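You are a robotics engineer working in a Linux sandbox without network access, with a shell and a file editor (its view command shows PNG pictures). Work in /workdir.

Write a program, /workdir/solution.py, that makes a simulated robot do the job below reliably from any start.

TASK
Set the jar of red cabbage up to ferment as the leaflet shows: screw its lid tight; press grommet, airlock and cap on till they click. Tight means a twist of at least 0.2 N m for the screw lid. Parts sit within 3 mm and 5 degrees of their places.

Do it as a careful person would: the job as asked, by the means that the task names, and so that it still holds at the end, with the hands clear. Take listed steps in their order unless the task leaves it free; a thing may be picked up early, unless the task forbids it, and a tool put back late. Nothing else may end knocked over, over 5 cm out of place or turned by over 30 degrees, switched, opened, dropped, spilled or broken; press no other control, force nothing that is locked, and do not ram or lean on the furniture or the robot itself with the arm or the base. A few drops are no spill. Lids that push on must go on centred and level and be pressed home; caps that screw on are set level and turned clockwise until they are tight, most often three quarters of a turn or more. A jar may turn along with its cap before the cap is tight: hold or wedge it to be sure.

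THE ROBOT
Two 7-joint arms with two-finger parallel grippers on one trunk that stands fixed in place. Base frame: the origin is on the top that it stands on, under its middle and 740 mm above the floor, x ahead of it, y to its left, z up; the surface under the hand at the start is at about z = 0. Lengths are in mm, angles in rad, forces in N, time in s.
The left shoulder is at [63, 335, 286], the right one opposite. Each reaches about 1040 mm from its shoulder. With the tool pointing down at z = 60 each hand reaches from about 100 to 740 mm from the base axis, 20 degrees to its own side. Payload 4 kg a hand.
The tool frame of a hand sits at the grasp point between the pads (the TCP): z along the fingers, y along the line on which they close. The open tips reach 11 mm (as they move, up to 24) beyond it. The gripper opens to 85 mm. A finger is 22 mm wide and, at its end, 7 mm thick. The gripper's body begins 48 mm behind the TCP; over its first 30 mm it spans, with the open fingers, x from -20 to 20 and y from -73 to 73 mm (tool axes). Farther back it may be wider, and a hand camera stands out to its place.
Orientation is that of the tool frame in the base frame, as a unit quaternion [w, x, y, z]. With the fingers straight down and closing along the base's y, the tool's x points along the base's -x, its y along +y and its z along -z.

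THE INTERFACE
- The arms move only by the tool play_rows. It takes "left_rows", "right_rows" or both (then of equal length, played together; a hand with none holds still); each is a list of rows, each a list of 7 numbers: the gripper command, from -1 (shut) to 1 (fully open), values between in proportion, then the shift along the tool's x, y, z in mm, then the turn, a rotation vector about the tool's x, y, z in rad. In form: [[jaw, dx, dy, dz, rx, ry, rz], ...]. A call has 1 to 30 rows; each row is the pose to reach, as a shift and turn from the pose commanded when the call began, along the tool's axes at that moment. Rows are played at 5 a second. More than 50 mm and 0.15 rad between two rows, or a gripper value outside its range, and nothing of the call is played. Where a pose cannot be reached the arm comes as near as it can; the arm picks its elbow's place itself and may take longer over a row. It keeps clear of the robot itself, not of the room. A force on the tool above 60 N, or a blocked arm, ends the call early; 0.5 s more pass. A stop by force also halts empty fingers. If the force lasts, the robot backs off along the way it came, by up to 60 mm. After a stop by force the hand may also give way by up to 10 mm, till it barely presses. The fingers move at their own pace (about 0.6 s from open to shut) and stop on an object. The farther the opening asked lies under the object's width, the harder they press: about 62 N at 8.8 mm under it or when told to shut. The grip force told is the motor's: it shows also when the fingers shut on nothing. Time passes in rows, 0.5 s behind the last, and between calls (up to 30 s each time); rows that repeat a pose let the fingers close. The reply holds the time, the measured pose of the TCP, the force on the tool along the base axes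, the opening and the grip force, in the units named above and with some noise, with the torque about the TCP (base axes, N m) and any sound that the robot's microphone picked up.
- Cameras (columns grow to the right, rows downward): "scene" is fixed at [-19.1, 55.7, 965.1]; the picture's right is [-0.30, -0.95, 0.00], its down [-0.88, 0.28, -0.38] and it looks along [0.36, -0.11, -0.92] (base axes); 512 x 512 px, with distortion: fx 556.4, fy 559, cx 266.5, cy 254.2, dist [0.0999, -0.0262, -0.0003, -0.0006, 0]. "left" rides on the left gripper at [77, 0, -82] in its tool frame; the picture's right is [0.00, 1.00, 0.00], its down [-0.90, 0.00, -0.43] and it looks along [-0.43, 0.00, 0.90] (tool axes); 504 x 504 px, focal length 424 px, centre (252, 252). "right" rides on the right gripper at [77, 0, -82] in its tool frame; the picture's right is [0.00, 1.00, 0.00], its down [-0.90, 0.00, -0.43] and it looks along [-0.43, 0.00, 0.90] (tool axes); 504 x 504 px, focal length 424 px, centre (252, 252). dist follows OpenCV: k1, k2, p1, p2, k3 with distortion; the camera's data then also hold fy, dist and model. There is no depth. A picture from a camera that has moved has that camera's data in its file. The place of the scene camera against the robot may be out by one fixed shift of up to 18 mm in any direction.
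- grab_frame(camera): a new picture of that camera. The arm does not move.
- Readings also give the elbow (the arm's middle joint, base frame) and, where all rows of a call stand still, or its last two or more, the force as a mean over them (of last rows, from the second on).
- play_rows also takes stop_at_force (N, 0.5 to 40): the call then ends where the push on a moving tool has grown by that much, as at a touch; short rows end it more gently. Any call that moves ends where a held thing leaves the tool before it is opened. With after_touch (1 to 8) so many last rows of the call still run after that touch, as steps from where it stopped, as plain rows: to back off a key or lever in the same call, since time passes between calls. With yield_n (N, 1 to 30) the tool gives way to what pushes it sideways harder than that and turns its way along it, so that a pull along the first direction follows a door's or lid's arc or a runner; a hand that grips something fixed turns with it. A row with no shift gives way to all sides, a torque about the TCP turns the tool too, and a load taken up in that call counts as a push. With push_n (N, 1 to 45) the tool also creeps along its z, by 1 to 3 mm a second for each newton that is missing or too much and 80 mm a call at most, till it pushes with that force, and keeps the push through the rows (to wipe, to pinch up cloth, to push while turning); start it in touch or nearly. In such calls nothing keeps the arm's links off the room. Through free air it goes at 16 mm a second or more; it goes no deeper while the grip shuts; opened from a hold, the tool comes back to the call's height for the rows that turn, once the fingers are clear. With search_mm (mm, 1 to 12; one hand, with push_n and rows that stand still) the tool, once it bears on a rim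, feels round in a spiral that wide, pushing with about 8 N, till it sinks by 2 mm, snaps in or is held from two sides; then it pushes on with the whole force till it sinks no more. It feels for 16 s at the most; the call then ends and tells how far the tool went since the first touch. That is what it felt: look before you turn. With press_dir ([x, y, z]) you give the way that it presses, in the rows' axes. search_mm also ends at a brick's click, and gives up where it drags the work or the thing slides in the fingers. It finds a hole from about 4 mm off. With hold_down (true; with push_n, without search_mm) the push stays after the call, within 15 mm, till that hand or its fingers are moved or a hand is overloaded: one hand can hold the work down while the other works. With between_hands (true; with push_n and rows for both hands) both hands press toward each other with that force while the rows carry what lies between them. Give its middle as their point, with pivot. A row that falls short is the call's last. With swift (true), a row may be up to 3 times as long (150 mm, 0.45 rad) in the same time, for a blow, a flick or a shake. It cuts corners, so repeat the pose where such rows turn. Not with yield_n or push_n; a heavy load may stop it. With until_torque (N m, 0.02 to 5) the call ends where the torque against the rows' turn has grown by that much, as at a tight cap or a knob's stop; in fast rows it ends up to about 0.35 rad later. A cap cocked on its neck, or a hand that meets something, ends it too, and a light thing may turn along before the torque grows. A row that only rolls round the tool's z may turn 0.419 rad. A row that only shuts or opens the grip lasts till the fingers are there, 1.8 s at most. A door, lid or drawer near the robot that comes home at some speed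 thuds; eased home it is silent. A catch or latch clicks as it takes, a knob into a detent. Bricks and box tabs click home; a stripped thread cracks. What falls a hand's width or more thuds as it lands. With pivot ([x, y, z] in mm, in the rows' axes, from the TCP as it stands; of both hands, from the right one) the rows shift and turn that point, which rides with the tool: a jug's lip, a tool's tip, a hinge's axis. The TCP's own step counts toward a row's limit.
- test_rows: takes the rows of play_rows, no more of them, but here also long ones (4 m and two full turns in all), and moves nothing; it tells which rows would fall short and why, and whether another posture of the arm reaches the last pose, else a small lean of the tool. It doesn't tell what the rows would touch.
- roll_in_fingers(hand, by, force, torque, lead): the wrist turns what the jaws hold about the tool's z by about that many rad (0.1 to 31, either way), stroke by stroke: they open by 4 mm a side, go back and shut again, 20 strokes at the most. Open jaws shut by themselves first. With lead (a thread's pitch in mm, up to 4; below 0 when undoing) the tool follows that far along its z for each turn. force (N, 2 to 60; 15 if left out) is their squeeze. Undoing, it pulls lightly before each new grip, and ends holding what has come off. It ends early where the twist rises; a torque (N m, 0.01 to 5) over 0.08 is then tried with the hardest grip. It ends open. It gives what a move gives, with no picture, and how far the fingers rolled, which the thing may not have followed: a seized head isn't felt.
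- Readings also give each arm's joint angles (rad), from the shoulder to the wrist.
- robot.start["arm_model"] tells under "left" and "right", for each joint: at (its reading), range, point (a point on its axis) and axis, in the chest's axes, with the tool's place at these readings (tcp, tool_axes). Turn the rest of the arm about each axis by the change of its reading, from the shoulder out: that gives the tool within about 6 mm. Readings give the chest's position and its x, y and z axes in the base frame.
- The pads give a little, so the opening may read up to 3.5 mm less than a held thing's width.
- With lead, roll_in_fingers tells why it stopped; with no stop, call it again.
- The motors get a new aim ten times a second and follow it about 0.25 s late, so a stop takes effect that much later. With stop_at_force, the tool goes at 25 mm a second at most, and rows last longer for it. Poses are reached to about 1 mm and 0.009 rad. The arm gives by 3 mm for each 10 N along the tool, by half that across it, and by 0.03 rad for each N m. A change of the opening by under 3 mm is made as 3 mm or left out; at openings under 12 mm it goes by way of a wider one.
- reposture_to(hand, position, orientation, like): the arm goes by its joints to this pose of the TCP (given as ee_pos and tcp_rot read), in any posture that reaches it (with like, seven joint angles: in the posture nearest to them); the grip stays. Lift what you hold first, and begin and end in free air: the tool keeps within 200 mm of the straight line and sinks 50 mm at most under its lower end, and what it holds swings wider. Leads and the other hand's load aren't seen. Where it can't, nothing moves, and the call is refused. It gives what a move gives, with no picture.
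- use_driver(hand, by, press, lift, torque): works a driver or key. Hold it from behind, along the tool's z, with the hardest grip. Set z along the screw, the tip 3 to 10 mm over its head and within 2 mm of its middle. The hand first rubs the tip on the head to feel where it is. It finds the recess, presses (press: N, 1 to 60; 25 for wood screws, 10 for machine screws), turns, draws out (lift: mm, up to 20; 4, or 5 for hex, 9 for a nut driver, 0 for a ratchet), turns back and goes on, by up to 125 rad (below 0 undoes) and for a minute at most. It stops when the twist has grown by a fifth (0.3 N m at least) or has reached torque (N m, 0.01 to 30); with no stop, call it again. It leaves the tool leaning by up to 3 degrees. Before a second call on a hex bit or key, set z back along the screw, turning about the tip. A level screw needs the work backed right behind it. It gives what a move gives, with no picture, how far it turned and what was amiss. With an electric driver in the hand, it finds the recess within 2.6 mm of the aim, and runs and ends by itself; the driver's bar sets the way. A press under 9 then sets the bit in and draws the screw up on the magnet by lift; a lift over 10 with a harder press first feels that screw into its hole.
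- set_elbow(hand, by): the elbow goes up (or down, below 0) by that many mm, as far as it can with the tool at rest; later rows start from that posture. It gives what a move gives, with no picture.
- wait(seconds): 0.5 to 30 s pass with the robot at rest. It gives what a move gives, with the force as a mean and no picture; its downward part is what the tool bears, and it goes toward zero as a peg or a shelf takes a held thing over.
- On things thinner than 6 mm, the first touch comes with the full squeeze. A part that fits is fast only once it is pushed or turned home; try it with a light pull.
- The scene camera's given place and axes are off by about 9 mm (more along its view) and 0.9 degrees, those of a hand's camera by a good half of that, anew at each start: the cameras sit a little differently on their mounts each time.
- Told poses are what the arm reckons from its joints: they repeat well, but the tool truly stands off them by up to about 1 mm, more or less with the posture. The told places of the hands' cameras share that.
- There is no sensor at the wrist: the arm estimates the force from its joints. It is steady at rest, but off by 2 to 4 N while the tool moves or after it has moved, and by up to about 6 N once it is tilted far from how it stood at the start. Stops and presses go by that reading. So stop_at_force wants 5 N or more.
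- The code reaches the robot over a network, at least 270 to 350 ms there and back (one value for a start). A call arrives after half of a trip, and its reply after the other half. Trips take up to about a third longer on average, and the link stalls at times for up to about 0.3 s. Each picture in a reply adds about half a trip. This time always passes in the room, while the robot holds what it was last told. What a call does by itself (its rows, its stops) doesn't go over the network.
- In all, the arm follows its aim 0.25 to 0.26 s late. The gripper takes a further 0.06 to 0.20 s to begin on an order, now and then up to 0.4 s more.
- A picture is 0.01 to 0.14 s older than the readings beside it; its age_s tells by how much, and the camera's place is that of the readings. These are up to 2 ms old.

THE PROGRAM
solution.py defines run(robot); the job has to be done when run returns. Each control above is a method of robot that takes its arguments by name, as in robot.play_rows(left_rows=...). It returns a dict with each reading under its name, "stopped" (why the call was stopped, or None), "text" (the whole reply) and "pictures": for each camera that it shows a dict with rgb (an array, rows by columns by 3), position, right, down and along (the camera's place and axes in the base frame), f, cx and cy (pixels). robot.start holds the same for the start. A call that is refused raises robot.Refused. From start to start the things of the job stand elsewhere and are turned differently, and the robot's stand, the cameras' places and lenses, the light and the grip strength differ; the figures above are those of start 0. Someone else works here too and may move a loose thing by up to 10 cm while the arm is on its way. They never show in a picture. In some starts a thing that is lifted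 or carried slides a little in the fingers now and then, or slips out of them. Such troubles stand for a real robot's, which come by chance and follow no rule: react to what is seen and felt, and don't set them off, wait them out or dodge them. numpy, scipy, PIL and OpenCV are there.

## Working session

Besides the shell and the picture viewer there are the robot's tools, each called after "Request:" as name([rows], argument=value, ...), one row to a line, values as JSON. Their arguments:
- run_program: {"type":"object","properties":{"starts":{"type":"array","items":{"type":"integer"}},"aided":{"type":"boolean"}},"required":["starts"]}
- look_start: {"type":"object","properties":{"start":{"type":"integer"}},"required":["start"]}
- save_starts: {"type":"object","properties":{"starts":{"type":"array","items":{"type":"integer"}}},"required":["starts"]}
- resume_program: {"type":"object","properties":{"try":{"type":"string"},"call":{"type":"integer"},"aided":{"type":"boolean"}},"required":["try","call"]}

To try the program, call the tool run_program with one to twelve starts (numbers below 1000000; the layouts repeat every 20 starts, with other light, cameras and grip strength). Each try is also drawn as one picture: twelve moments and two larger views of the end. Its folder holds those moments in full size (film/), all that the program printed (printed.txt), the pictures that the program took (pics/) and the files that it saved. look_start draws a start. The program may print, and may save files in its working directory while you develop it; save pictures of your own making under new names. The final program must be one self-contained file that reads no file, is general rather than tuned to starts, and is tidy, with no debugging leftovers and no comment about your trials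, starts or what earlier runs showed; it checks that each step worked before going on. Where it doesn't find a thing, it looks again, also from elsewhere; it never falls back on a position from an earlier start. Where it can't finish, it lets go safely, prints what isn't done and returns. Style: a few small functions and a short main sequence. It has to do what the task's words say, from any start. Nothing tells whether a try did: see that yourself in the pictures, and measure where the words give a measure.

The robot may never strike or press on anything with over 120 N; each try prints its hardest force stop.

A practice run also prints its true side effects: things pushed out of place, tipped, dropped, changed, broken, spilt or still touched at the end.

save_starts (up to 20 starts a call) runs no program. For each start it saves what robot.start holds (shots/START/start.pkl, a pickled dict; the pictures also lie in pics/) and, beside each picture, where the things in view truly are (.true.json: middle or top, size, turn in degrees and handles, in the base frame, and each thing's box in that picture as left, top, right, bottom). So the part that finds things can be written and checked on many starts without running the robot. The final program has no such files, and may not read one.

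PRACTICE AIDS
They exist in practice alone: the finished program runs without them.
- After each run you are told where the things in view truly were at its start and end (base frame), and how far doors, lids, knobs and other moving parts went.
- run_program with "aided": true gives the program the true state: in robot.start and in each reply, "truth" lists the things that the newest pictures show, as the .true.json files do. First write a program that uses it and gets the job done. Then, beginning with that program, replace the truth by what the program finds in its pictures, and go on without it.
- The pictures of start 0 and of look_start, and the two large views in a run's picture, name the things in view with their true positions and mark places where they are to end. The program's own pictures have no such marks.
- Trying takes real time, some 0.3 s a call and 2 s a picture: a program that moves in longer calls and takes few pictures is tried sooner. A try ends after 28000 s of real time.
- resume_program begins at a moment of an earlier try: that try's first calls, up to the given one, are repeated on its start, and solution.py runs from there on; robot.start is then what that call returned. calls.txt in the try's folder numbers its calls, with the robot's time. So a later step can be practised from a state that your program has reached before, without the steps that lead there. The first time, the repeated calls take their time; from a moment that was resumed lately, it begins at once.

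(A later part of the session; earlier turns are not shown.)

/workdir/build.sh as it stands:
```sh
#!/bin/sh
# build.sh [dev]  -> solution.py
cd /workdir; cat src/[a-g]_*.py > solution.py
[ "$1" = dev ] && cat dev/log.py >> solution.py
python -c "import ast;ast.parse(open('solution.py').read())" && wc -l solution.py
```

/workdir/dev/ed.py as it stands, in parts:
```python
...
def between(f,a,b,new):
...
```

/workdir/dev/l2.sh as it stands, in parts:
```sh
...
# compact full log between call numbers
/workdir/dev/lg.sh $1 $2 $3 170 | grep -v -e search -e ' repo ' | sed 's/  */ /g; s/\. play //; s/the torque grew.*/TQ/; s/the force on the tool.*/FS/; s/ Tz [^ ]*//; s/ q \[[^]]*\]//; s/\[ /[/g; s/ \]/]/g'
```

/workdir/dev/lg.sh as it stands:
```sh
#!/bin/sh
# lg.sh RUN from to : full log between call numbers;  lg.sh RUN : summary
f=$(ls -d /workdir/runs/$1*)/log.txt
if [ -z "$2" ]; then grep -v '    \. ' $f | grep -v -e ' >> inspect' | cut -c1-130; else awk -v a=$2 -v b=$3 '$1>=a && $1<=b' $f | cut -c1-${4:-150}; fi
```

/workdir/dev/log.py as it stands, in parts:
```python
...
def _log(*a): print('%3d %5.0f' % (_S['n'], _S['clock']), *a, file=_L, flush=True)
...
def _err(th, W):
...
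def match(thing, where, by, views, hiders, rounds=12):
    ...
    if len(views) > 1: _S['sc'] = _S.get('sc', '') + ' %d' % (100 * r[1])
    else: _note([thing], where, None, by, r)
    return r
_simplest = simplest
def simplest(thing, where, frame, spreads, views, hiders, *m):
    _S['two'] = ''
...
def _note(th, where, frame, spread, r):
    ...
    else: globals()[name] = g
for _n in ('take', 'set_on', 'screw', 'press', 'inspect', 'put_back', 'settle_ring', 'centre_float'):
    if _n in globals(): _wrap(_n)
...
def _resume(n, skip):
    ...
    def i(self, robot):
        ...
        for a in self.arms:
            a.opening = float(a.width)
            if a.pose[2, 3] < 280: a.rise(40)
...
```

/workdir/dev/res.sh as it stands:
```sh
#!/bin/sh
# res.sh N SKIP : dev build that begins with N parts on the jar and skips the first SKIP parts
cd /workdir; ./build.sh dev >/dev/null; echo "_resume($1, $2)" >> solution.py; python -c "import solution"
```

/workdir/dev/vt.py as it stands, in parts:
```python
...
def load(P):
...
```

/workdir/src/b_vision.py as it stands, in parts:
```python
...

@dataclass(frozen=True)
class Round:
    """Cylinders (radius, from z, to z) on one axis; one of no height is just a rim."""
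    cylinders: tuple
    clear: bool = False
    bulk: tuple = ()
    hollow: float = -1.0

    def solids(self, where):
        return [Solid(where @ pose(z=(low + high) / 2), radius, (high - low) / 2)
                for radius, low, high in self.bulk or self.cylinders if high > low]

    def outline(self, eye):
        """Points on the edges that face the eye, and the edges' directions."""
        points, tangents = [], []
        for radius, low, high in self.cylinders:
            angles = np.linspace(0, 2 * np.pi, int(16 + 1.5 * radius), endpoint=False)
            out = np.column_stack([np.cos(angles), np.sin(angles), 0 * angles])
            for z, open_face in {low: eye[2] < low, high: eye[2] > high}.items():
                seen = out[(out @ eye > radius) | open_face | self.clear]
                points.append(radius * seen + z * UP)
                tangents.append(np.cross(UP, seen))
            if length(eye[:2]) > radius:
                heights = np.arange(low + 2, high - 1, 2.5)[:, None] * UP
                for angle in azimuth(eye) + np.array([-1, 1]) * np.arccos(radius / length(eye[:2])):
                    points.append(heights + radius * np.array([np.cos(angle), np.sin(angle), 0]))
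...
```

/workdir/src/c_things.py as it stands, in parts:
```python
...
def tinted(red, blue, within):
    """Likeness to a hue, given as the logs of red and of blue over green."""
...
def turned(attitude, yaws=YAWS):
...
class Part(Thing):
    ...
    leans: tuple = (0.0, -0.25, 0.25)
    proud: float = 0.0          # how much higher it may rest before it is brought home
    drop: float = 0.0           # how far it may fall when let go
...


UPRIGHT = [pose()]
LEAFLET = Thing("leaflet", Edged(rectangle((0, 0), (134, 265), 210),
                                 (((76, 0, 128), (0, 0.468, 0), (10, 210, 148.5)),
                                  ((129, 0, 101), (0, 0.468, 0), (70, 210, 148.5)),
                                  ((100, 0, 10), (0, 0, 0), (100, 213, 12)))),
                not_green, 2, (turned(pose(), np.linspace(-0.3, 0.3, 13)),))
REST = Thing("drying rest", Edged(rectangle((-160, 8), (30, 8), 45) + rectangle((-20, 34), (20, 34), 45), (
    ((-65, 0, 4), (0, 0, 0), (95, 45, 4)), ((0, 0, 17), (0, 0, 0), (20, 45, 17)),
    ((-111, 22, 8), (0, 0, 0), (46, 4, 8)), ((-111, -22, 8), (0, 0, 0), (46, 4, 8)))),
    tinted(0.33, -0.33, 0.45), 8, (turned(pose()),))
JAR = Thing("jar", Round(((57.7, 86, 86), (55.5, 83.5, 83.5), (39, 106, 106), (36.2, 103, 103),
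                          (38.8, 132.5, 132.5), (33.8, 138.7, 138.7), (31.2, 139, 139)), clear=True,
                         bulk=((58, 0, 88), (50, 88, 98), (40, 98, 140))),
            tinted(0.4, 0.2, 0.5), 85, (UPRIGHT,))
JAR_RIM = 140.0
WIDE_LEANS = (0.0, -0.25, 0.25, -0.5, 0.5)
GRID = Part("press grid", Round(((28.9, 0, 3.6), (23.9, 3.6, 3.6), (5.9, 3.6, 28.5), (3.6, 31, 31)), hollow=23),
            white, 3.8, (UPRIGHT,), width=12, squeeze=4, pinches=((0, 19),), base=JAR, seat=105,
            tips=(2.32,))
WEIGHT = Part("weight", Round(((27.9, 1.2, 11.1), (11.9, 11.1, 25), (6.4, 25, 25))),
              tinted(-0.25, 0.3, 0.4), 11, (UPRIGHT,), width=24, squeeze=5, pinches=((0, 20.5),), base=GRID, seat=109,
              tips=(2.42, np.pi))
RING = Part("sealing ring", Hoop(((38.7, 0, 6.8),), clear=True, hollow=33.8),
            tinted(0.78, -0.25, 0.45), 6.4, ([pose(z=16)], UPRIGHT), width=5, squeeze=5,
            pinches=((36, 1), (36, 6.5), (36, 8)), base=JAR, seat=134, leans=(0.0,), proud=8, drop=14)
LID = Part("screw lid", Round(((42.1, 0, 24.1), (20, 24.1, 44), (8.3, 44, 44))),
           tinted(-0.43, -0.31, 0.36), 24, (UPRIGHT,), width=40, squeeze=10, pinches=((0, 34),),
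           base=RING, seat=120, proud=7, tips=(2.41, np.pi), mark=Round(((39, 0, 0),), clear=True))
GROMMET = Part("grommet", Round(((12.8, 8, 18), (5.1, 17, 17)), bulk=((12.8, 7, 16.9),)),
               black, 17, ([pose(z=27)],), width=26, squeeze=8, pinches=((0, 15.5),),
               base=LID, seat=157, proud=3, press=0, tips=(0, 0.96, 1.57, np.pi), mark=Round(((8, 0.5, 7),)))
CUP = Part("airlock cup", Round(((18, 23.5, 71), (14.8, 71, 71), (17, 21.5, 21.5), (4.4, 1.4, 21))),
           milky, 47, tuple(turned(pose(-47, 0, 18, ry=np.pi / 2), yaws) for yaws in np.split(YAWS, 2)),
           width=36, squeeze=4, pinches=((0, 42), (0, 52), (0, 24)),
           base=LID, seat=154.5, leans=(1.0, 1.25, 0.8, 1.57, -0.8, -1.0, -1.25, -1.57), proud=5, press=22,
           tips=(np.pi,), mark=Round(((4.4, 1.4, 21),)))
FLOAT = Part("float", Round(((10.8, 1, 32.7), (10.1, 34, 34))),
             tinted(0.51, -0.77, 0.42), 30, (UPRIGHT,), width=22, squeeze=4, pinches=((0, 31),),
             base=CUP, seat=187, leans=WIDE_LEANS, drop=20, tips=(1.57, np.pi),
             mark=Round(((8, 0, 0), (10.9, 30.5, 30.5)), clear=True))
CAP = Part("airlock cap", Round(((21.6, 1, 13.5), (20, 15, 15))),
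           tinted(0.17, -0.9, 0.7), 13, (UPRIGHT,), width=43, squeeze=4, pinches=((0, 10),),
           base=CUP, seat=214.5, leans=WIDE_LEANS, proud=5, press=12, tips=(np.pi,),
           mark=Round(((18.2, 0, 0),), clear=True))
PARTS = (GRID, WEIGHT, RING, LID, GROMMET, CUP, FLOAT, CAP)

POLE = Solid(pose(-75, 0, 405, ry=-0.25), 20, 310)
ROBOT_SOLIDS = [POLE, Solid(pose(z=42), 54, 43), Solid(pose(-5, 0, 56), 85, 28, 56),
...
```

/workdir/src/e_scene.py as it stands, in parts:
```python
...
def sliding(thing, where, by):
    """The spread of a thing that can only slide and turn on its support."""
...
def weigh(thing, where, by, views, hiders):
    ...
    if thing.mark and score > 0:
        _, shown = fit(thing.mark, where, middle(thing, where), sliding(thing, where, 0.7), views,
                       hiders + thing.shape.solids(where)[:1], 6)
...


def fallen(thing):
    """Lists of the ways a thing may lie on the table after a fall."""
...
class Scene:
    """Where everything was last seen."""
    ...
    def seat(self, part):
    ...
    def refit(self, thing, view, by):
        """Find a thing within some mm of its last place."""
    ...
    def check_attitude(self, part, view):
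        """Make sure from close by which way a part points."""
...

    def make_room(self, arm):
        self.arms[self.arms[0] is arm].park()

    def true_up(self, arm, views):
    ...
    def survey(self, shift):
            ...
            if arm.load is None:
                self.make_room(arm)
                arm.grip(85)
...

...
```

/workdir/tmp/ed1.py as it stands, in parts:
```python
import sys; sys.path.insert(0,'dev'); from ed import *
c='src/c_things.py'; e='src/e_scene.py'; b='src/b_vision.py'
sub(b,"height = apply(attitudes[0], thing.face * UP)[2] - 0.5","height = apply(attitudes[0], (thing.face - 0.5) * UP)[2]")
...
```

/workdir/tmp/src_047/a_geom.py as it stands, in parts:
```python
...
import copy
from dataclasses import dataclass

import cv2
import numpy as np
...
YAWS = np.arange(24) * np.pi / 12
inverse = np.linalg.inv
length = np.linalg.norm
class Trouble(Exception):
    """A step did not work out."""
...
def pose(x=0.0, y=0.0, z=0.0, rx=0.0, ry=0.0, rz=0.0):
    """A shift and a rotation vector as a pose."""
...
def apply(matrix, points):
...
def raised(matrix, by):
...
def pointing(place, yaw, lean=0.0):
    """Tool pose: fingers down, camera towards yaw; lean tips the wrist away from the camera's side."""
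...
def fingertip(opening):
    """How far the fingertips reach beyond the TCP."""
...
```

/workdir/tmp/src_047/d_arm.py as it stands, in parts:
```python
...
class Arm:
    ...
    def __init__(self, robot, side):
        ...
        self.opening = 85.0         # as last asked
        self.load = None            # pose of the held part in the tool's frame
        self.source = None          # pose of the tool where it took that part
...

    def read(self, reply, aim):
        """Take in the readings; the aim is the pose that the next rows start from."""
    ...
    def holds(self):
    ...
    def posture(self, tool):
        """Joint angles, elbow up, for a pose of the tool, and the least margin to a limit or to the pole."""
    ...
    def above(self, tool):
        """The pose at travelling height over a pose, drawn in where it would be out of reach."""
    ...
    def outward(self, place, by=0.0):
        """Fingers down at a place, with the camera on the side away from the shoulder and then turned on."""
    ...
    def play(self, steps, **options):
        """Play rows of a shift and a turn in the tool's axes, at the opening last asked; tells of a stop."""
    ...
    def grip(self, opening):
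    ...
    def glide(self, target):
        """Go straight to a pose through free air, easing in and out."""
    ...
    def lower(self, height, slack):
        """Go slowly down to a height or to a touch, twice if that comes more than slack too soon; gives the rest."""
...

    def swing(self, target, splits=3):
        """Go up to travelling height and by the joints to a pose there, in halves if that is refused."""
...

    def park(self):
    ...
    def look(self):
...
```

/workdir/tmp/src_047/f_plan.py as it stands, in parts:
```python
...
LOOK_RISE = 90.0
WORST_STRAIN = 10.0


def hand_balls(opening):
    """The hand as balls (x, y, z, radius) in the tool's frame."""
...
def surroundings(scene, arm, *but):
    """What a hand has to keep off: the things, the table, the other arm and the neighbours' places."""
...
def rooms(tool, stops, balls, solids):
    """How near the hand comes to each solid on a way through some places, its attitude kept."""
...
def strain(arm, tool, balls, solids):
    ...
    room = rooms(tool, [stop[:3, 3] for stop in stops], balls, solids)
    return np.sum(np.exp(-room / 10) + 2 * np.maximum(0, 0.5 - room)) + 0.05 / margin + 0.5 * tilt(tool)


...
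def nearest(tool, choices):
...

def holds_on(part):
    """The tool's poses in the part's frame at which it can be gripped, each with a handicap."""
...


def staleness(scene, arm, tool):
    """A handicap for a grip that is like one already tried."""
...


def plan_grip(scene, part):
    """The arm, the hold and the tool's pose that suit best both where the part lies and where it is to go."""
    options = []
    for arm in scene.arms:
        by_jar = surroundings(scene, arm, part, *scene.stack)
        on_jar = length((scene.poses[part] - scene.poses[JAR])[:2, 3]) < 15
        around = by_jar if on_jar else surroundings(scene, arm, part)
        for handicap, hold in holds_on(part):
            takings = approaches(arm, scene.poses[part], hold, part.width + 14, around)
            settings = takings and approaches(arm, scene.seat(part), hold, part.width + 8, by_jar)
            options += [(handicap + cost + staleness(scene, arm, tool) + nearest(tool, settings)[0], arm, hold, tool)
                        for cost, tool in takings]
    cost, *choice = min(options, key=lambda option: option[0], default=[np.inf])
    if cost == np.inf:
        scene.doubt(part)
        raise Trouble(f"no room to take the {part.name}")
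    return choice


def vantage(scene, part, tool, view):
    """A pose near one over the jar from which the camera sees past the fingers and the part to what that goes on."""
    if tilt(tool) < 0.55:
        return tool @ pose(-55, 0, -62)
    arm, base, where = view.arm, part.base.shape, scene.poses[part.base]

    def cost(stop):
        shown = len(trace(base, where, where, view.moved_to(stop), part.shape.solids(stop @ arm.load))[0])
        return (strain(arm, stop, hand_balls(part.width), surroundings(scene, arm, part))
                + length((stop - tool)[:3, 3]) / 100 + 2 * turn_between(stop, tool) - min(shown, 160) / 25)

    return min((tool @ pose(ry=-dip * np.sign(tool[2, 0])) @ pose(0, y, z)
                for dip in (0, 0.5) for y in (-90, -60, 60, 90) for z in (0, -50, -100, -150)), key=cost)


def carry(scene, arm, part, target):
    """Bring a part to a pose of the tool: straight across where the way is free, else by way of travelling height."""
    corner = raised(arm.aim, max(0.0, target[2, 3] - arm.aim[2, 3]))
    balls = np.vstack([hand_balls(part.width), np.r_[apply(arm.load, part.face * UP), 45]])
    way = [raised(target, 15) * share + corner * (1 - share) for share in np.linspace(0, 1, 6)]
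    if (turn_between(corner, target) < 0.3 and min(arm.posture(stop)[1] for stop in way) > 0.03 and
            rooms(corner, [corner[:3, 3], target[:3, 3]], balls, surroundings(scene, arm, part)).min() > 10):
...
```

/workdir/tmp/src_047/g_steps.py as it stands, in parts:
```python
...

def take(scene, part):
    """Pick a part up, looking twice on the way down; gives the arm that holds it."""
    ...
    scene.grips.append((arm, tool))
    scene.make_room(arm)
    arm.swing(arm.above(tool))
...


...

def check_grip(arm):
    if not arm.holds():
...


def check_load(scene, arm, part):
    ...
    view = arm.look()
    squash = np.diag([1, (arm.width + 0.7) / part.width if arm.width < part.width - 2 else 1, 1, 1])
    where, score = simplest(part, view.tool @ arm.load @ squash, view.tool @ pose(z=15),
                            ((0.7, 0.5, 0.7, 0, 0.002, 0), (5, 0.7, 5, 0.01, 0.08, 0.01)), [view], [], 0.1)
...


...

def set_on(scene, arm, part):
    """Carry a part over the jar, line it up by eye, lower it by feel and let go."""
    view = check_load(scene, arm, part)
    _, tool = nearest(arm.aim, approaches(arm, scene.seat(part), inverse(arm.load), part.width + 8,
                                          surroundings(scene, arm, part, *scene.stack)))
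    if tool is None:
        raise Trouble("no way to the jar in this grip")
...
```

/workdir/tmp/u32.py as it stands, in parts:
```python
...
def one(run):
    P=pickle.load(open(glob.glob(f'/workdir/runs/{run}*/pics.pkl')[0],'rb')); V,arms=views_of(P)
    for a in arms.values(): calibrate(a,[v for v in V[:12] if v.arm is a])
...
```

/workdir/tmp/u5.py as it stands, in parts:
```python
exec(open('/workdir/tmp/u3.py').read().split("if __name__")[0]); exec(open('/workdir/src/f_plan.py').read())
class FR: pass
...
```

```bash
cd /workdir && cat > tmp/ed2.py <<'E'
import sys; sys.path.insert(0,'dev'); from ed import *
a='src/a_geom.py'; c='src/c_things.py'; d='src/d_arm.py'; e='src/e_scene.py'; f='src/f_plan.py'; g='src/g_steps.py'
sub(a,"from dataclasses import dataclass\n","from dataclasses import dataclass\nfrom itertools import product\n")
sub(c,""",
            tips=(2.32,))""",")")
sub(c,""",
              tips=(2.42, np.pi))""",")")
sub(c,"""    proud: float = 0.0 """,'''    spare: tuple = None         # y, z and width of a grip that only serves to hand it over
    proud: float = 0.0 ''')
sub(c,"""WIDE_LEANS = (0.0, -0.25, 0.25, -0.5, 0.5)
""","""WIDE_LEANS = (0.0, -0.25, 0.25, -0.5, 0.5)
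SIDE_LEANS = (1.0, 1.25, 0.8, 1.57, -0.8, -1.0, -1.25, -1.57)
SPARE_LEANS = (np.pi, 1.57, -1.57, 2.85, -2.85, 1.85, -1.85)
""")
between(c,"LID = Part(","PARTS = (",'''LID = Part("screw lid", Round(((42.1, 0, 24.1), (20, 24.1, 44), (8.3, 44, 44))),
           tinted(-0.43, -0.31, 0.36), 24, (UPRIGHT,), width=40, squeeze=10, pinches=((0, 34),),
           base=RING, seat=120, proud=7,
           tips=(np.pi,), mark=Round(((39, 0, 0),), clear=True), spare=(40.6, 9, 3))
GROMMET = Part("grommet", Round(((12.8, 8, 18), (5.1, 17, 17)), bulk=((12.8, 7, 16.9),)),
               black, 17, ([pose(z=27)],), width=26, squeeze=8, pinches=((0, 15.5),),
               base=LID, seat=157, leans=(0.0, -0.25, 0.25, *SIDE_LEANS), proud=3, press=0,
               tips=(0, 0.96, 1.57, np.pi), mark=Round(((8, 0.5, 7),)), spare=(0, -0.5, 16))
CUP = Part("airlock cup", Round(((18, 23.5, 71), (14.8, 71, 71), (17, 21.5, 21.5), (4.4, 1.4, 21))),
           milky, 47, tuple(turned(pose(-47, 0, 18, ry=np.pi / 2), yaws) for yaws in np.split(YAWS, 2)),
           width=36, squeeze=4, pinches=((0, 42), (0, 52), (0, 24)),
           base=LID, seat=154.5, leans=SIDE_LEANS, proud=5, press=22,
           tips=(np.pi,), mark=Round(((4.4, 1.4, 21),)), spare=(0, 8, 9))
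FLOAT = Part("float", Round(((10.8, 1, 32.7), (10.1, 34, 34))),
             tinted(0.51, -0.77, 0.42), 30, (UPRIGHT,), width=22, squeeze=4, pinches=((0, 31),),
             base=CUP, seat=187, leans=WIDE_LEANS + SIDE_LEANS, drop=20, tips=(1.57, np.pi),
             mark=Round(((10.9, 29.1, 29.1), (10.9, 30.2, 30.2), (7.9, 0.5, 0.5)), clear=True), spare=(0, 8, 22))
CAP = Part("airlock cap", Round(((21.6, 1, 13.5), (20, 15, 15))),
           tinted(0.17, -0.9, 0.7), 13, (UPRIGHT,), width=43, squeeze=4, pinches=((0, 10),),
           base=CUP, seat=214.5, leans=WIDE_LEANS, proud=5, press=12,
           tips=(np.pi,), mark=Round(((18.2, 0, 0),), clear=True), spare=(0, 4, 43))
''')
sub(e,"sliding(thing, where, 0.7)","sliding(thing, where, 0.4)")
sub(e,"""    def make_room(self, arm):
        self.arms[self.arms[0] is arm].park()
""","""    def other(self, arm):
        return self.arms[self.arms[0] is arm]
""")
sub(e,"self.make_room(arm)","self.other(arm).park()")
s=open(g).read().replace("scene.make_room(arm)","scene.other(arm).park()"); open(g,'w').write(s)
sub(d,"""        self.load = None  ""","""        self.hold = None            # how it last gripped a part
        self.load = None  """)
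sub(d,"""    def swing(self""",'''    def reach(self, by, **options):
        """Go straight along the fingers."""
        self.play(np.linspace(0, (0, 0, by, 0, 0, 0), 21)[1:], **options)

    def swing(self''')
sub(f,"WORST_STRAIN = 10.0\n","WORST_STRAIN = 10.0\nMEETING = (390.0, 0.0, 420.0)   # where one hand holds a part out to the other\nSTAND_OFF = 100.0\n")
between(f,"def holds_on(","def staleness(",'''@dataclass(frozen=True)
class Hold:
    """A way to grip a part."""
    pose: np.ndarray            # of the tool, in the part's frame
    width: float                # of the part between the fingers
    opening: float              # of the fingers as they come
    handicap: float
    spare: bool


def holds_on(part):
    """The ways to grip a part, with the fingers wide or only just open enough."""
    grips = [(y, z + 6 * abs(np.sin(lean)), part.width, lean, 1.5 * rank + 0.25 * order, False)
             for rank, (y, z) in enumerate(part.pinches) for order, lean in enumerate(part.leans)]
    grips += [(*part.spare, lean, 8 + 0.2 * order, True) for order, lean in enumerate(SPARE_LEANS) if part.spare]
    return [Hold(pointing((0, y, z), 0, lean) @ pose(z=6 - fingertip(width)), width, width + gap, handicap + more, spare)
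            for y, z, width, lean, handicap, spare in grips for gap, more in ((14, 0), (7, 1.5))]


def settings(scene, arm, part, hold):
    """The approaches with which a tool that is at a pose in a part's frame can set it on the jar."""
    return approaches(arm, scene.seat(part), hold, part.width + 8, surroundings(scene, arm, part, *scene.stack))


''')
between(f,"def plan_grip(","def vantage(",'''def plan_grip(scene, part):
    """The arm, the hold and the tool's pose that suit best both where the part lies and where it is to go."""
    on_jar, options = length((scene.poses[part] - scene.poses[JAR])[:2, 3]) < 15, []
    for arm, hold in product(scene.arms, holds_on(part)):
        around = surroundings(scene, arm, part, *scene.stack * on_jar)
        takings = approaches(arm, scene.poses[part], hold.pose, hold.opening, around)
        ways = takings and not hold.spare and settings(scene, arm, part, hold.pose)
        options += [(hold.handicap + cost + staleness(scene, arm, tool) + (0 if hold.spare else nearest(tool, ways)[0]),
                     arm, hold, tool) for cost, tool in takings]
    cost, *choice = min(options, key=lambda option: option[0], default=[np.inf])
    if cost == np.inf:
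        scene.doubt(part)
        raise Trouble(f"no room to take the {part.name}")
    return choice


def gap_between(balls, others, where):
    """The least room between two sets of balls, the second of which is at a pose."""
    return np.min(length(balls[:, None, :3] - apply(where, others[:, :3]), axis=-1) - balls[:, 3:] - others[:, 3])


def awkwardness(arm, tool):
    """How awkward it is to come along the fingers to a pose in the air."""
    margin = min(arm.posture(stop)[1] for stop in (tool, tool @ pose(z=-STAND_OFF)))
    return 0.2 / margin + tool[1, 2] * arm.sign if margin > 0.1 and tool[2, 2] < 0.15 else np.inf


def plan_hand_over(scene, giver, part):
    """The pose at which one hand holds a part out, a hold for the other and its tool's pose in the part's frame."""
    taker, options, own = scene.other(giver), [], hand_balls(giver.width)
    offers = [pose(*MEETING, rz=heading - giver.sign * np.pi / 2) @ pose(ry=np.pi / 2 + dip) @ pose(rz=roll)
              for heading in (-0.6, 0, 0.6) for dip in (0, 0.7, 1.3) for roll in YAWS[::3]]
    offers = [(cost, offer) for offer in offers if (cost := awkwardness(giver, offer)) < np.inf]
    for hold in (hold for hold in holds_on(part) if not hold.spare):
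        onward = min((cost for cost, _ in settings(scene, taker, part, hold.pose)), default=np.inf)
        for on_part in turned(hold.pose, YAWS[::3]):
            gap = min(gap_between(own, hand_balls(opening), giver.load @ on_part @ pose(z=-back))
                      for opening, back in ((hold.width, 0), (hold.opening, 0), (hold.opening, 25), (hold.opening, 60)))
            if gap > 1.5 and onward < np.inf:
                options += [(hold.handicap + onward + 6 / gap + cost + awkwardness(taker, offer @ giver.load @ on_part),
                             offer, hold, on_part) for cost, offer in offers]
    cost, *choice = min(options, key=lambda option: option[0], default=[np.inf])
    if cost == np.inf:
        raise Trouble("no way to hand it over")
    return choice


''')
between(g,"def take(","def check_grip(",'''def grasp(arm, part, hold):
    """Shut the fingers on a part, and open them again unless they have it; tells whether they do."""
    arm.grip(max(0, hold.width - part.squeeze))
    if arm.holds() and -part.squeeze - 2 < arm.width - hold.width < 6:
        arm.hold, arm.load = hold, inverse(hold.pose)
    else:
        arm.grip(hold.opening)
    return arm.load is not None


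def take(scene, part):
    """Pick a part up, looking twice on the way down; gives the arm that holds it."""
    arm, hold, tool = plan_grip(scene, part)
    on_part = inverse(scene.poses[part]) @ tool
    scene.grips.append((arm, tool))
    scene.other(arm).park()
    arm.swing(arm.above(tool))
    arm.opening = hold.opening
    for rise, doubt in ((LOOK_RISE, 6), (30, 2)):
        arm.glide(raised(tool, rise))
        view = arm.look()
        if rise == LOOK_RISE and (part in scene.upset or part is CUP):
            scene.check_attitude(part, view)
        scene.refit(part, view, doubt)
        tool = scene.poses[part] @ on_part
    come_down(arm, tool, hold.opening)
    if not grasp(arm, part, hold):
        raise Trouble("the grip did not take")
    arm.source = tool
    arm.glide(raised(tool, LOOK_RISE))
    return arm


def hand_over(scene, giver, part):
    """Pass a part to the other hand, in a grip that suits the jar; gives that arm."""
    taker = scene.other(giver)
    check_load(scene, giver, part)
    offer, hold, on_part = plan_hand_over(scene, giver, part)
    taker.park()
    giver.swing(offer)
    check_load(scene, giver, part)
    taker.grip(hold.opening)
    taker.swing(scene.poses[part] @ on_part @ pose(z=-STAND_OFF))
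    taker.reach(STAND_OFF, stop_at_force=8)
    if not grasp(taker, part, hold):
        taker.reach(-STAND_OFF)
        raise Trouble("the other hand did not get it")
    giver.grip(giver.hold.opening)
    giver.load, place = None, giver.source[:3, 3] * (1, 1, 0)
    taker.source = aimed(taker.outward(place), taker.load, pose(*place))
    giver.reach(-STAND_OFF)
    return taker


def put_back(scene, arm, part):
    """Set a held part down where it was taken."""
    scene.other(arm).park()
    arm.swing(arm.above(arm.source))
    arm.glide(raised(arm.source, 30))
    arm.lower(arm.source[2, 3] - 8, 16)
    arm.grip(arm.hold.opening)
    arm.load, scene.poses[part] = None, arm.pose @ arm.load
    arm.rise(60)


''')
sub(g,"""    squash = np.diag([1, (arm.width + 0.7) / part.width if arm.width < part.width - 2 else 1, 1, 1])
""","""    squashed = arm.width < part.width - 2 and not arm.hold.spare
    squash = np.diag([1, (arm.width + 0.7) / part.width if squashed else 1, 1, 1])
""")
sub(g,"""    _, tool = nearest(arm.aim, approaches(arm, scene.seat(part), inverse(arm.load), part.width + 8,
                                          surroundings(scene, arm, part, *scene.stack)))
""","""    _, tool = nearest(arm.aim, settings(scene, arm, part, inverse(arm.load)))
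""")
sub(g,"""        set_on(scene, arm, part)
    arm =""","""        if arm.hold.spare:
            arm = hand_over(scene, arm, part)
        set_on(scene, arm, part)
    arm =""")
sub(f,"*scene.stack * on_jar","*(scene.stack if on_jar else ())")
sub('dev/log.py',"'centre_float'):","'centre_float', 'hand_over'):")
sub('dev/log.py',"_simplest = simplest\n","""_ca = Scene.check_attitude
def _c(self, part, view):
    _S['quiet'] = 1
    try: _ca(self, part, view)
    finally: _S['quiet'] = 0; _log('attitude', part.name, np.degrees(np.arccos(np.clip(self.poses[part][2, 2], -1, 1))).round(), 'err', *_err(part, self.poses[part]))
Scene.check_attitude = _c
_pg = plan_grip
def plan_grip(scene, part):
    a, h, t = _pg(scene, part); _log('plan', a.side, 'lean %.2f' % np.arctan2(h.pose[0, 2], -h.pose[2, 2]), 'open', h.opening, 'handicap', h.handicap, 'tool z', t[:3, 2] * 10); return a, h, t
_simplest = simplest
""")
sub('dev/log.py',"    else: _note([thing], where, None, by, r)","    elif not _S.get('quiet'): _note([thing], where, None, by, r)")
E
python tmp/ed2.py && ./build.sh dev && python -c "import solution"; cat tmp/u5.py | head -30; cat tmp/u23.py | head -30; cat tmp/u25.py
```

```text
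1430 solution.py
exec(open('/workdir/tmp/u3.py').read().split("if __name__")[0]); exec(open('/workdir/src/f_plan.py').read())
class FR: pass
def true_scene(s,cupyaw=0):
    S=blank(); T=truth(s); r=FR(); r.start=pickle.load(open(f'shots/{s}/start.pkl','rb')); S.arms=[Arm(r,'left'),Arm(r,'right')]
    for th in (LEAFLET,JAR,REST)+PARTS:
        t=T.get(TN[th.name])
        if t is None: continue
        R=pose(rz=np.radians(t['yaw']+90)) if th in(LEAFLET,REST) else pose(rz=cupyaw)@pose(ry=np.pi/2) if th is CUP else pose()
        S.poses[th]=pose(*t['centre'])@R@pose(*-np.array(MID[th.name]))
    return S
def describe(arm,hold,tool):
    return '%s yaw%4.0f lean%5.2f'%(arm.side[0],np.degrees(azimuth(tool[:,0])),np.arctan2(hold[0,2],-hold[2,2]))
if __name__=='__main__':
  for s in range(20):
    S=true_scene(s); out=[]; t0=time.time()
    for p in PARTS:
        if p not in S.poses: continue
        if p is not CUP:
            try:
                arm,hold,tool=plan_grip(S,p); c=strain(arm,tool,hand_balls(p.width+14),surroundings(S,arm,p)); t=turn_between(tool,nearest(tool,approaches(arm,S.seat(p),hold,p.width+8,surroundings(S,arm,p,*S.stack)))[1]); out.append('%s%+.1f:%.1f%s'%(arm.side[0],np.arctan2(hold[0,2],-hold[2,2]),c,'T' if t>.1 else '')+('z%.0f'%tool[2,3] if p is RING else ''))
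            except Trouble: out.append('NONE')
        S.poses[p]=S.seat(p); S.stack.append(p)
    print(s,' '.join(out),'%.0fs'%(time.time()-t0))
exec(open('/workdir/tmp/u5.py').read().split("if __name__=='__main__':\n  for s")[0])
FREE=(GRID,WEIGHT,LID,CUP,FLOAT,CAP)
RAD={GRID:29,WEIGHT:28,LID:43,CUP:38,FLOAT:11,CAP:22}
def centre(S,p): return apply(S.poses[p],np.array(MID[p.name],float))
def gaps(S,p,c):
    pts=np.array([[c[0],c[1],z] for z in (4,20,60)])
    g={}
    for t,w in S.poses.items():
        if t is p or t in (RING,GROMMET): continue
        k='part' if t in FREE else t.name
        d=(length((centre(S,t)-c)[:2])-RAD[t]) if t in FREE else min(s.distance(pts).min() for s in t.shape.solids(w))
        g[k]=min(g.get(k,999),d-RAD[p])
    g['post']=length(c[:2])-RAD[p]; g['base']=min(length(c[:2]-[60,y]) for y in(330,-330))-RAD[p]
    return g
if __name__=='__main__':
    G={}
    for s in range(20):
        S=true_scene(s)
        for p in FREE:
            if p in S.poses:
                for k,v in gaps(S,p,centre(S,p)).items(): G.setdefault(k,[]).append(v)
    for k,v in G.items(): print(k,np.sort(v)[:10].round())
exec(open('/workdir/tmp/u24.py').read().split("if __name__=='__main__':\n  for seed")[0])
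# each part placed hard against the limits
for seed in range(int(sys.argv[1]),int(sys.argv[2])):
    rng=np.random.default_rng(seed); S=rand_scene(seed); out=[]
    for p in PARTS:
        if p not in S.poses: continue
        if p in FREE:
            y0=S.poses[LEAFLET][1,3]
            for _ in range(3000):
                c=np.array([rng.uniform(30,480),y0+rng.uniform(-390,230),0]); g=gaps(S,p,c)
                if all(v>LIM[k] for k,v in g.items()) and min(v-LIM[k] for k,v in g.items() if k!='part')<4:
                    S.poses[p]=pose(*((c-centre(S,p))[:2]))@S.poses[p]; break
        c=centre(S,p); g=gaps(S,p,c) if p in FREE else {}
        tag='%s at %s %s'%(p.name,c[:2].round(),{k:round(v) for k,v in g.items() if v<LIM[k]+25})
        try:
            arm,hold,tool=plan_grip(S,p); k=strain(arm,tool,hand_balls(p.width+14),surroundings(S,arm,p))
            if k>2.5: out.append('%.1f '%k+tag)
        except Trouble: out.append('NONE '+tag)
        S.poses[p]=S.seat(p); S.stack.append(p)
    print(seed,' | '.join(out),flush=True)
```

```bash
cd /workdir && cat > tmp/u35.py <<'E'
exec(open('/workdir/tmp/u24.py').read().split("if __name__=='__main__':\n  for seed")[0])
BY={t.name:t for t in (LEAFLET,JAR,REST)+PARTS}
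def report(S,p):
    t0=time.time()
    try: arm,hold,tool=plan_grip(S,p)
    except Trouble: return 'NONE'
    room=rooms(tool,[tool[:3,3],arm.above(tool)[:3,3]],hand_balls(hold.opening),surroundings(S,arm,p)).min()
    s='%s lean%+.1f gap%d room%.0f'%(arm.side[0],np.arctan2(hold.pose[0,2],-hold.pose[2,2]),hold.opening-hold.width,room)
    if hold.spare:
        arm.width=hold.width; arm.load=inverse(hold.pose); arm.hold=hold
        try:
            offer,h,on=plan_hand_over(S,arm,p); t=offer@arm.load@on
            s+=' HAND z%s -> z%s lean%+.1f gap %.1f'%(offer[:3,2].round(1),t[:3,2].round(1),np.arctan2(h.pose[0,2],-h.pose[2,2]),gap_between(hand_balls(hold.width),hand_balls(h.width),arm.load@on))
        except Trouble: s+=' NO HAND-OVER'
        arm.load=None
    return s+' %.0fs'%(time.time()-t0)
def upto(S,p):
    for q in PARTS[:PARTS.index(p)]: S.poses[q]=S.seat(q); S.stack.append(q)
if __name__=='__main__' and sys.argv[1]=='real':
    seen=set()
    for r in sorted(glob.glob('runs/0[34]*'),reverse=True):
        s=int(r.split('start')[1])%20
        if s in seen or r[5:8] not in ('034','035','039','043','045','047'): continue
        P=pickle.load(open(r+'/pics.pkl','rb'))
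        if len(P)<13: continue
        seen.add(s); S=true_scene(s); S.misses=[]; S.grips=[]; S.upset=set(); S.poses={BY[n]:w for n,w in P[12]['poses'].items()}; out=[]
        for p in PARTS:
            x=report(S,p)
            if p is CUP or 'gap7' in x or 'HAND' in x or x=='NONE' or float(x.split('room')[1].split()[0])<3: out.append(p.name[-4:]+' '+x)
            S.poses[p]=S.seat(p); S.stack.append(p)
        print(s,' | '.join(out),flush=True)
elif __name__=='__main__':
    for p in (LID,GROMMET,FLOAT,CAP):
        for a in p.tips:
            for seed in range(3):
                S=rand_scene(seed+int(a*10)); S.upset=set(); c=centre(S,p if p in FREE else WEIGHT); upto(S,p)
                ways=[w for ws in fallen(p) for w in ws if abs(w[2,2]-np.cos(a))<.01]
                S.poses[p]=pose(*c[:2])@ways[seed*7%len(ways)]; print(p.name,round(a,1),c[:2].round(),report(S,p),flush=True)
E
(OMP_NUM_THREADS=1 python tmp/u35.py real > tmp/o1.txt 2>&1 &  OMP_NUM_THREADS=1 python tmp/u35.py odd > tmp/o2.txt 2>&1; wait); cat tmp/o1.txt tmp/o2.txt
```

```text
5  cup r lean+1.2 gap14 room12 4s
4  cup r lean+1.6 gap14 room7 4s
3  cup r lean+1.2 gap14 room12 5s
2  cup r lean+1.2 gap14 room10 7s
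1  cup r lean+1.2 gap14 room4 3s
0  cup r lean+1.6 gap14 room12 HAND z[ 0.   0.8 -0.6] -> z[ 0.  -1.  -0.2] lean+1.0 gap 17.5 8s | loat l lean-0.2 gap14 room2 4s
19  cup l lean-1.6 gap14 room2 5s
18 ring r lean+0.0 gap14 room2 2s |  cup l lean+1.2 gap14 room12 4s
17  cup l lean+1.2 gap14 room12 3s
16  cup r lean+1.6 gap14 room14 3s
15  cup r lean+1.2 gap14 room12 7s
14  cup r lean+1.6 gap14 room14 5s
7  cup r lean+1.6 gap14 room7 4s
8  cup r lean+1.2 gap14 room9 4s
13  cup r lean+1.0 gap14 room2 9s
12  cup l lean+1.0 gap14 room10 7s
11  cup r lean+1.2 gap14 room12 6s
9 ring r lean+0.0 gap14 room2 1s |  cup r lean-1.2 gap14 room4 4s
10  cup r lean+1.0 gap14 room10 5s
6  cup r lean+1.0 gap14 room10 7s
screw lid 3.1 [296. 296.] r lean+3.1 gap14 room29 HAND z[0. 1. 0.] -> z[-0. -1. -0.] lean+0.0 gap 31.0 2s
screw lid 3.1 [ 215. -250.] l lean+3.1 gap14 room29 HAND z[ 0. -1.  0.] -> z[ 0.  1. -0.] lean+0.0 gap 31.0 2s
screw lid 3.1 [ 37. 124.] r lean+3.1 gap14 room29 HAND z[0. 1. 0.] -> z[-0. -1. -0.] lean+0.0 gap 31.0 1s
grommet 0 [ 397. -294.] l lean+0.0 gap14 room10 3s
grommet 0 [170. -48.] l lean+0.0 gap14 room10 2s
grommet 0 [ 396. -208.] l lean+0.0 gap14 room10 3s
grommet 1.0 [ 248. -170.] l lean+1.0 gap14 room13 3s
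grommet 1.0 [ 261. -226.] r lean+1.0 gap14 room8 3s
grommet 1.0 [ 92. 175.] r lean+1.0 gap14 room13 3s
grommet 1.6 [ 287. -219.] r lean+1.0 gap14 room4 3s
grommet 1.6 [ 310. -323.] r lean+1.0 gap14 room4 4s
grommet 1.6 [127. -84.] l lean+1.0 gap14 room4 2s
grommet 3.1 [ 335. -289.] l lean+3.1 gap14 room13 HAND z[ 0. -1.  0.] -> z[-0.  1.  0.] lean+0.0 gap 7.8 4s
grommet 3.1 [339. 258.] r lean+3.1 gap14 room13 HAND z[0. 1. 0.] -> z[-0. -1. -0.] lean+0.0 gap 7.8 4s
grommet 3.1 [  81. -143.] l lean+3.1 gap14 room13 HAND z[ 0. -1.  0.] -> z[-0.  1.  0.] lean+0.0 gap 7.8 5s
float 1.6 [ 295. -156.] l lean+1.6 gap14 room0 3s
float 1.6 [155. 256.] r lean-1.6 gap14 room0 3s
float 1.6 [ 111. -221.] l lean+1.6 gap14 room0 2s
float 3.1 [  77. -137.] l lean+3.1 gap14 room21 HAND z[ 0. -1.  0.] -> z[ 0.  1. -0.] lean+0.0 gap 13.5 5s
float 3.1 [ 437. -339.] r lean+3.1 gap14 room21 HAND z[0. 1. 0.] -> z[ 0. -1. -0.] lean+0.0 gap 13.5 6s
float 3.1 [ 62. 228.] r lean+2.9 gap14 room15 HAND z[0. 1. 0.] -> z[-0.  -1.  -0.3] lean+0.0 gap 12.2 6s
airlock cap 3.1 [ 94. 116.] r lean+3.1 gap14 room7 HAND z[0. 1. 0.] -> z[ 0. -1. -0.] lean+0.0 gap 17.8 2s
airlock cap 3.1 [237. 159.] r lean+3.1 gap14 room7 HAND z[0. 1. 0.] -> z[ 0. -1. -0.] lean+0.0 gap 17.8 2s
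airlock cap 3.1 [164. 223.] r lean+3.1 gap14 room7 HAND z[0. 1. 0.] -> z[ 0. -1. -0.] lean+0.0 gap 17.8 2s
```

```bash
cd /workdir && python - <<'E'
import sys; sys.path.insert(0,'dev'); from ed import *
sub('src/f_plan.py',"2 * np.maximum(0, 0.5 - room)","1.5 * np.maximum(0, 1.8 - room)")
E
dev/res.sh 5 5; grep -a "^22[6-9] " runs/047_start100/calls.txt
```

```text
226 593.6 s reposture_to
227 595.7 s play_rows
228 596.0 s grab_frame
229 600.2 s play_rows
```

Request:
resume_program(try="047_start100", call=227, aided=true)

```text
start 100: the program ran to its end; ended at 596 s after 1 calls; force stops 0; side effects: none; picture: runs/052_start100/film.png
truly, at the start (base frame, mm): jar of red cabbage middle [268.0, -102.0, 70.0], turned -90.0 degrees; press grid middle [478.0, -232.0, 16.0], turned 173.0 degrees; stoneware weight middle [384.0, -371.0, 13.0], turned 63.0 degrees; sealing ring middle [186.0, 112.0, 19.0], turned -90.0 degrees; float middle [430.0, -145.0, 17.0], turned -90.0 degrees; screw lid middle [301.0, -233.0, 22.0], turned -8.0 degrees; grommet middle [296.0, 86.0, 36.0], turned -90.0 degrees; airlock cup middle [321.0, 183.0, 18.0], turned 48.0 degrees; airlock cap middle [156.0, -37.0, 8.0], turned 179.0 degrees; leaflet middle [454.0, 94.0, 133.0], turned -90.0 degrees; leaflet middle [721.0, 80.0, 133.0], turned 90.0 degrees; coffee mill middle [255.0, -590.0, 103.0], turned -90.0 degrees; new burr middle [220.0, -460.0, 41.0], turned -90.0 degrees; leaflet middle [529.0, -740.0, 133.0], turned -90.0 degrees; drying rest middle [231.0, 113.0, 17.0], turned -90.0 degrees
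truly, at the end (base frame, mm): jar of red cabbage middle [269.0, -102.0, 70.0], turned -90.0 degrees; float middle [430.0, -145.0, 17.0], turned -90.0 degrees; screw lid middle [269.0, -102.0, 142.0], turned 165.0 degrees; grommet middle [269.0, -102.0, 166.0], turned -104.0 degrees; airlock cup middle [321.0, 183.0, 18.0], turned 48.0 degrees; airlock cap middle [156.0, -37.0, 8.0], turned 179.0 degrees; leaflet middle [454.0, 94.0, 133.0], turned -90.0 degrees; drying rest middle [231.0, 113.0, 17.0], turned -90.0 degrees; new burr middle [220.0, -460.0, 41.0], turned -90.0 degrees
(0.1, 1, 10) ** 2, np.r_[by * self.aim[2, :3], 0, 0, 0]))
    ~~~~~~~~~^^^^^^^^^^^^^^^^^^^^^^^^^^^^^^^^^^^^^^^^^^^^^^^^^^^^^^^^^^^^^^^^^^^^^^^^^^^^^^
  File "solution.py", line 527, in play
    reply = self.robot.play_rows(**{f"{self.side}_rows": rows}, **options)
  File "solution.py", line 1333, in call
    try: rep = f(**k)
               ~^^^^^
           ~~~~~~~~~~~~^^
Refused: 1.0047058823529413 is not a number from -1 to 1
```

```bash
cd /workdir && sed -i 's/a.opening = float(a.width)/a.opening = min(85.0, float(a.width))/' dev/log.py && dev/res.sh 5 5
```

```text
(no output)
```

Request:
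resume_program(try="047_start100", call=227, aided=true)

```text
start 100: the program ran to its end; ended at 986 s after 153 calls; force stops 0; side effects: none; picture: runs/053_start100/film.png
truly, at the start (base frame, mm): jar of red cabbage middle [268.0, -102.0, 70.0], turned -90.0 degrees; press grid middle [478.0, -232.0, 16.0], turned 173.0 degrees; stoneware weight middle [384.0, -371.0, 13.0], turned 63.0 degrees; sealing ring middle [186.0, 112.0, 19.0], turned -90.0 degrees; float middle [430.0, -145.0, 17.0], turned -90.0 degrees; screw lid middle [301.0, -233.0, 22.0], turned -8.0 degrees; grommet middle [296.0, 86.0, 36.0], turned -90.0 degrees; airlock cup middle [321.0, 183.0, 18.0], turned 48.0 degrees; airlock cap middle [156.0, -37.0, 8.0], turned 179.0 degrees; leaflet middle [454.0, 94.0, 133.0], turned -90.0 degrees; leaflet middle [721.0, 80.0, 133.0], turned 90.0 degrees; coffee mill middle [255.0, -590.0, 103.0], turned -90.0 degrees; new burr middle [220.0, -460.0, 41.0], turned -90.0 degrees; leaflet middle [529.0, -740.0, 133.0], turned -90.0 degrees; drying rest middle [231.0, 113.0, 17.0], turned -90.0 degrees
truly, at the end (base frame, mm): jar of red cabbage middle [269.0, -103.0, 70.0], turned -90.0 degrees; screw lid middle [269.0, -103.0, 142.0], turned 165.0 degrees; grommet middle [269.0, -103.0, 166.0], turned -104.0 degrees; airlock cup middle [269.0, -103.0, 190.0], turned -176.0 degrees; airlock cap middle [269.0, -103.0, 222.0], turned 179.0 degrees; knurled nut middle [255.0, -590.0, 205.0], turned -90.0 degrees; copper hopper middle [255.0, -590.0, 144.0], turned -90.0 degrees; coffee mill middle [255.0, -590.0, 103.0], turned -90.0 degrees; grounds drawer middle [237.0, -590.0, 44.0], turned -90.0 degrees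; scrap tray middle [240.0, -755.0, 14.0], turned -90.0 degrees; new burr middle [220.0, -460.0, 41.0], turned -90.0 degrees
```

```bash
cd /workdir; dev/lg.sh 053 29 62 170 | grep -v search | sed 's/  */ /g; s/\. play //; s/the force on the tool.*/FS/; s/ Tz [^ ]*//; s/ q \[[^]]*\]//; s/\[ /[/g; s/ \]/]/g'
```

```text
 29 682 . repo r [290.4 -130.2 339.4] F [0.3 0.7 -0.9] w 85.2 g0 
 30 682 >> take airlock cup
 30 682 plan right lean 1.57 open 23 handicap 8.2 tool z [-0. 0. -10.]
 31 726 . repo r [299.6 200.9 340.] F [-0.1 0.8 -0.7] w 85.2 g0 
 32 729 r [299.9 200.7 125.8] F [1.2 -0.1 0.4] w 23.2 g0 
 33 729 attitude airlock cup 90.0 err [-0.4 -0.8 0.] true [321.0, 183.0, 18.0] tilt 90
 33 729 fit pic12 airlock cup 0.57 moved [-0. -0. 0.] tilt 90.0 err [-0.4 -0.8 0.] true [321.0, 183.0, 18.0] tilt 90
 34 733 r [300.2 200.8 65.9] F [0.7 0.6 -0.6] w 23.2 g0 
 35 733 fit pic13 airlock cup 0.56 moved [-0.1 0.1 0.] tilt 90.0 err [-0.4 -0.7 0.] true [321.0, 183.0, 18.0] tilt 90
 36 735 r [299.9 201. 63.8] F [-0.1 1. -1.] w 23.2 g0 
 37 738 r [300.2 200.3 35.7] F [-1.5 0.1 1.2] w 23.2 g0 stop 
 38 740 r [300.2 200.3 35.8] F [-0.8 0.1 0.1] w 9.2 g29 
 39 742 r [300.2 200.7 126.] F [0. -1.3 -2.] w 9.2 g29 
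 39 742 >> hand_over right airlock cup
 40 742 fit pic14 airlock cup 0.49/49/53 moved [-0. 0.1 0.3] tilt 89.9 err [-0.8 -0.2 0.5] true [321.0, 182.0, 108.0] tilt 90
 41 749 r [299.9 200.2 340.1] F [0.3 0.3 -0.8] w 9.2 g29 
 42 758 . repo r [390.4 0.1 419.9] F [0.8 1.3 -2.] w 9.2 g30 
 43 758 fit pic15 airlock cup 0.44/44/46 moved [-0. -0.3 -0.] tilt 57.1 err [-1. -1.2 -0.7] true [410.0, 26.0, 424.0] tilt 57
 44 761 l [60.4 640. 380.] F [0.1 -0.1 0.5] w 50.4 g0 
 45 765 . repo l [412.7 143.1 456.9] F [-3.2 0.9 2.2] w 50.4 g0 
 46 770 l [416.2 45.4 433.2] F [-3.3 1.5 1.5] w 50.4 g0 stop 
 47 772 l [416.7 46.2 432.9] F [-3.5 1.6 2.1] w 35.6 g19 
 48 774 r [390.2 0.2 420.] F [0.6 1.4 -1.7] w 22.8 g0 
 49 779 r [389.7 -76.9 484.8] F [0.3 0.8 -0.5] w 22.8 g0 
 49 779 >> set_on left airlock cup
 50 779 fit pic16 airlock cup 0.59/58/61 moved [0.3 1.6 0.5] tilt 57.0 err [-0.9 0.2 -0.7] true [410.0, 26.0, 424.0] tilt 57
 51 785 . repo r [59.6 -639.9 380.1] F [-0.4 1.2 -1.3] w 22.8 g0 
 52 789 . repo l [372.8 -100.7 339.7] F [-3.2 0.3 1.2] w 35.6 g19 
 53 790 l [372.7 -100.5 272.9] F [-3.1 0.1 3.1] w 35.6 g19 
 54 790 fit pic17 airlock cup 0.65/65/65 moved [-0. -0. -0.1] tilt 0.8 err [0.1 0.3 -0.1] true [366.0, -112.0, 254.0] tilt 0
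 54 790 fit pic17 screw lid 0.68 moved [1. -0.1 0.] tilt 0.0 err [-0.4 -0.8 0.] true [269.0, -102.0, 142.0] tilt 0
 55 793 l [274.5 -92.2 246.4] F [-2.8 1.5 2.1] w 35.6 g19 
 56 793 fit pic18 airlock cup 0.78/77/77 moved [0.1 0.1 0.] tilt 0.7 err [0.2 -0.4 -1.] true [268.0, -103.0, 228.0] tilt 0
 56 793 fit pic18 screw lid 0.69 moved [0.3 0.1 0.] tilt 0.0 err [-0.1 -0.7 0.] true [269.0, -102.0, 142.0] tilt 0
 57 795 l [274.9 -92.1 244.] F [-2.6 1.8 2.] w 35.6 g19 
 58 799 l [275.1 -91.6 209.9] F [-2.7 2.1 3.3] w 35.6 g19 stop FS
 59 801 l [275.1 -91.6 209.8] F [-2.8 1.8 2.6] w 44.8 g0 
 60 803 l [274.6 -91.9 256.] F [-2.5 1.2 1.7] w 44.8 g0 
 60 803 >> press left airlock cup
 60 803 >> inspect left airlock cup 
 61 805 l [274.3 -92.7 340.2] F [-3.4 1.7 2.] w 44.8 g0 
 62 812 . repo l [269.3 -103.1 339.6] F [-0.6 1.6 0.7] w 44.8 g0 
```

```bash
cd /workdir && cat >> dev/log.py <<'E'
def _upset(*names):
    init = Scene.__init__
    def i(self, robot): init(self, robot); self.upset = {p for p in PARTS if p.name.split()[-1] in names}
    Scene.__init__ = i
E
dev/res.sh 0 0; echo "_upset('lid','grommet','float','cap')" >> solution.py; python -c "import solution"
```

```text
(no output)
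```

Request:
resume_program(try="046_start13", call=162, aided=true)

```text
start 13: the program ran to its end; ended at 1567 s after 427 calls; force stops 0; side effects: none; picture: runs/054_start13/film.png
truly, at the start (base frame, mm): jar of red cabbage middle [278.0, -98.0, 70.0], turned -90.0 degrees; press grid middle [291.0, -205.0, 16.0], turned -93.0 degrees; stoneware weight middle [127.0, -58.0, 13.0], turned 61.0 degrees; sealing ring middle [238.0, 49.0, 19.0], turned -88.0 degrees; float middle [216.0, 220.0, 17.0], turned -10.0 degrees; screw lid middle [329.0, -359.0, 22.0], turned -29.0 degrees; grommet middle [349.0, 26.0, 36.0], turned -88.0 degrees; airlock cup middle [369.0, 127.0, 18.0], turned 158.0 degrees; airlock cap middle [280.0, 273.0, 8.0], turned 170.0 degrees; leaflet middle [507.0, 38.0, 133.0], turned -88.0 degrees; drying rest middle [283.0, 51.0, 17.0], turned -88.0 degrees; leaflet middle [721.0, 80.0, 133.0], turned 90.0 degrees
truly, at the end (base frame, mm): jar of red cabbage middle [279.0, -99.0, 70.0], turned -90.0 degrees; screw lid middle [279.0, -99.0, 142.0], turned -43.0 degrees; grommet middle [279.0, -99.0, 166.0], turned 70.0 degrees; airlock cup middle [279.0, -99.0, 190.0], turned 120.0 degrees; airlock cap middle [279.0, -99.0, 222.0], turned -105.0 degrees; copper hopper middle [255.0, -590.0, 144.0], turned -90.0 degrees; coffee mill middle [255.0, -590.0, 103.0], turned -90.0 degrees; grounds drawer middle [237.0, -590.0, 44.0], turned -90.0 degrees; scrap tray middle [240.0, -755.0, 14.0], turned -90.0 degrees; new burr middle [220.0, -460.0, 41.0], turned -90.0 degrees
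grommet: the other hand did not get it
grommet: the other hand did not get it
grommet: the other hand did not get it
```

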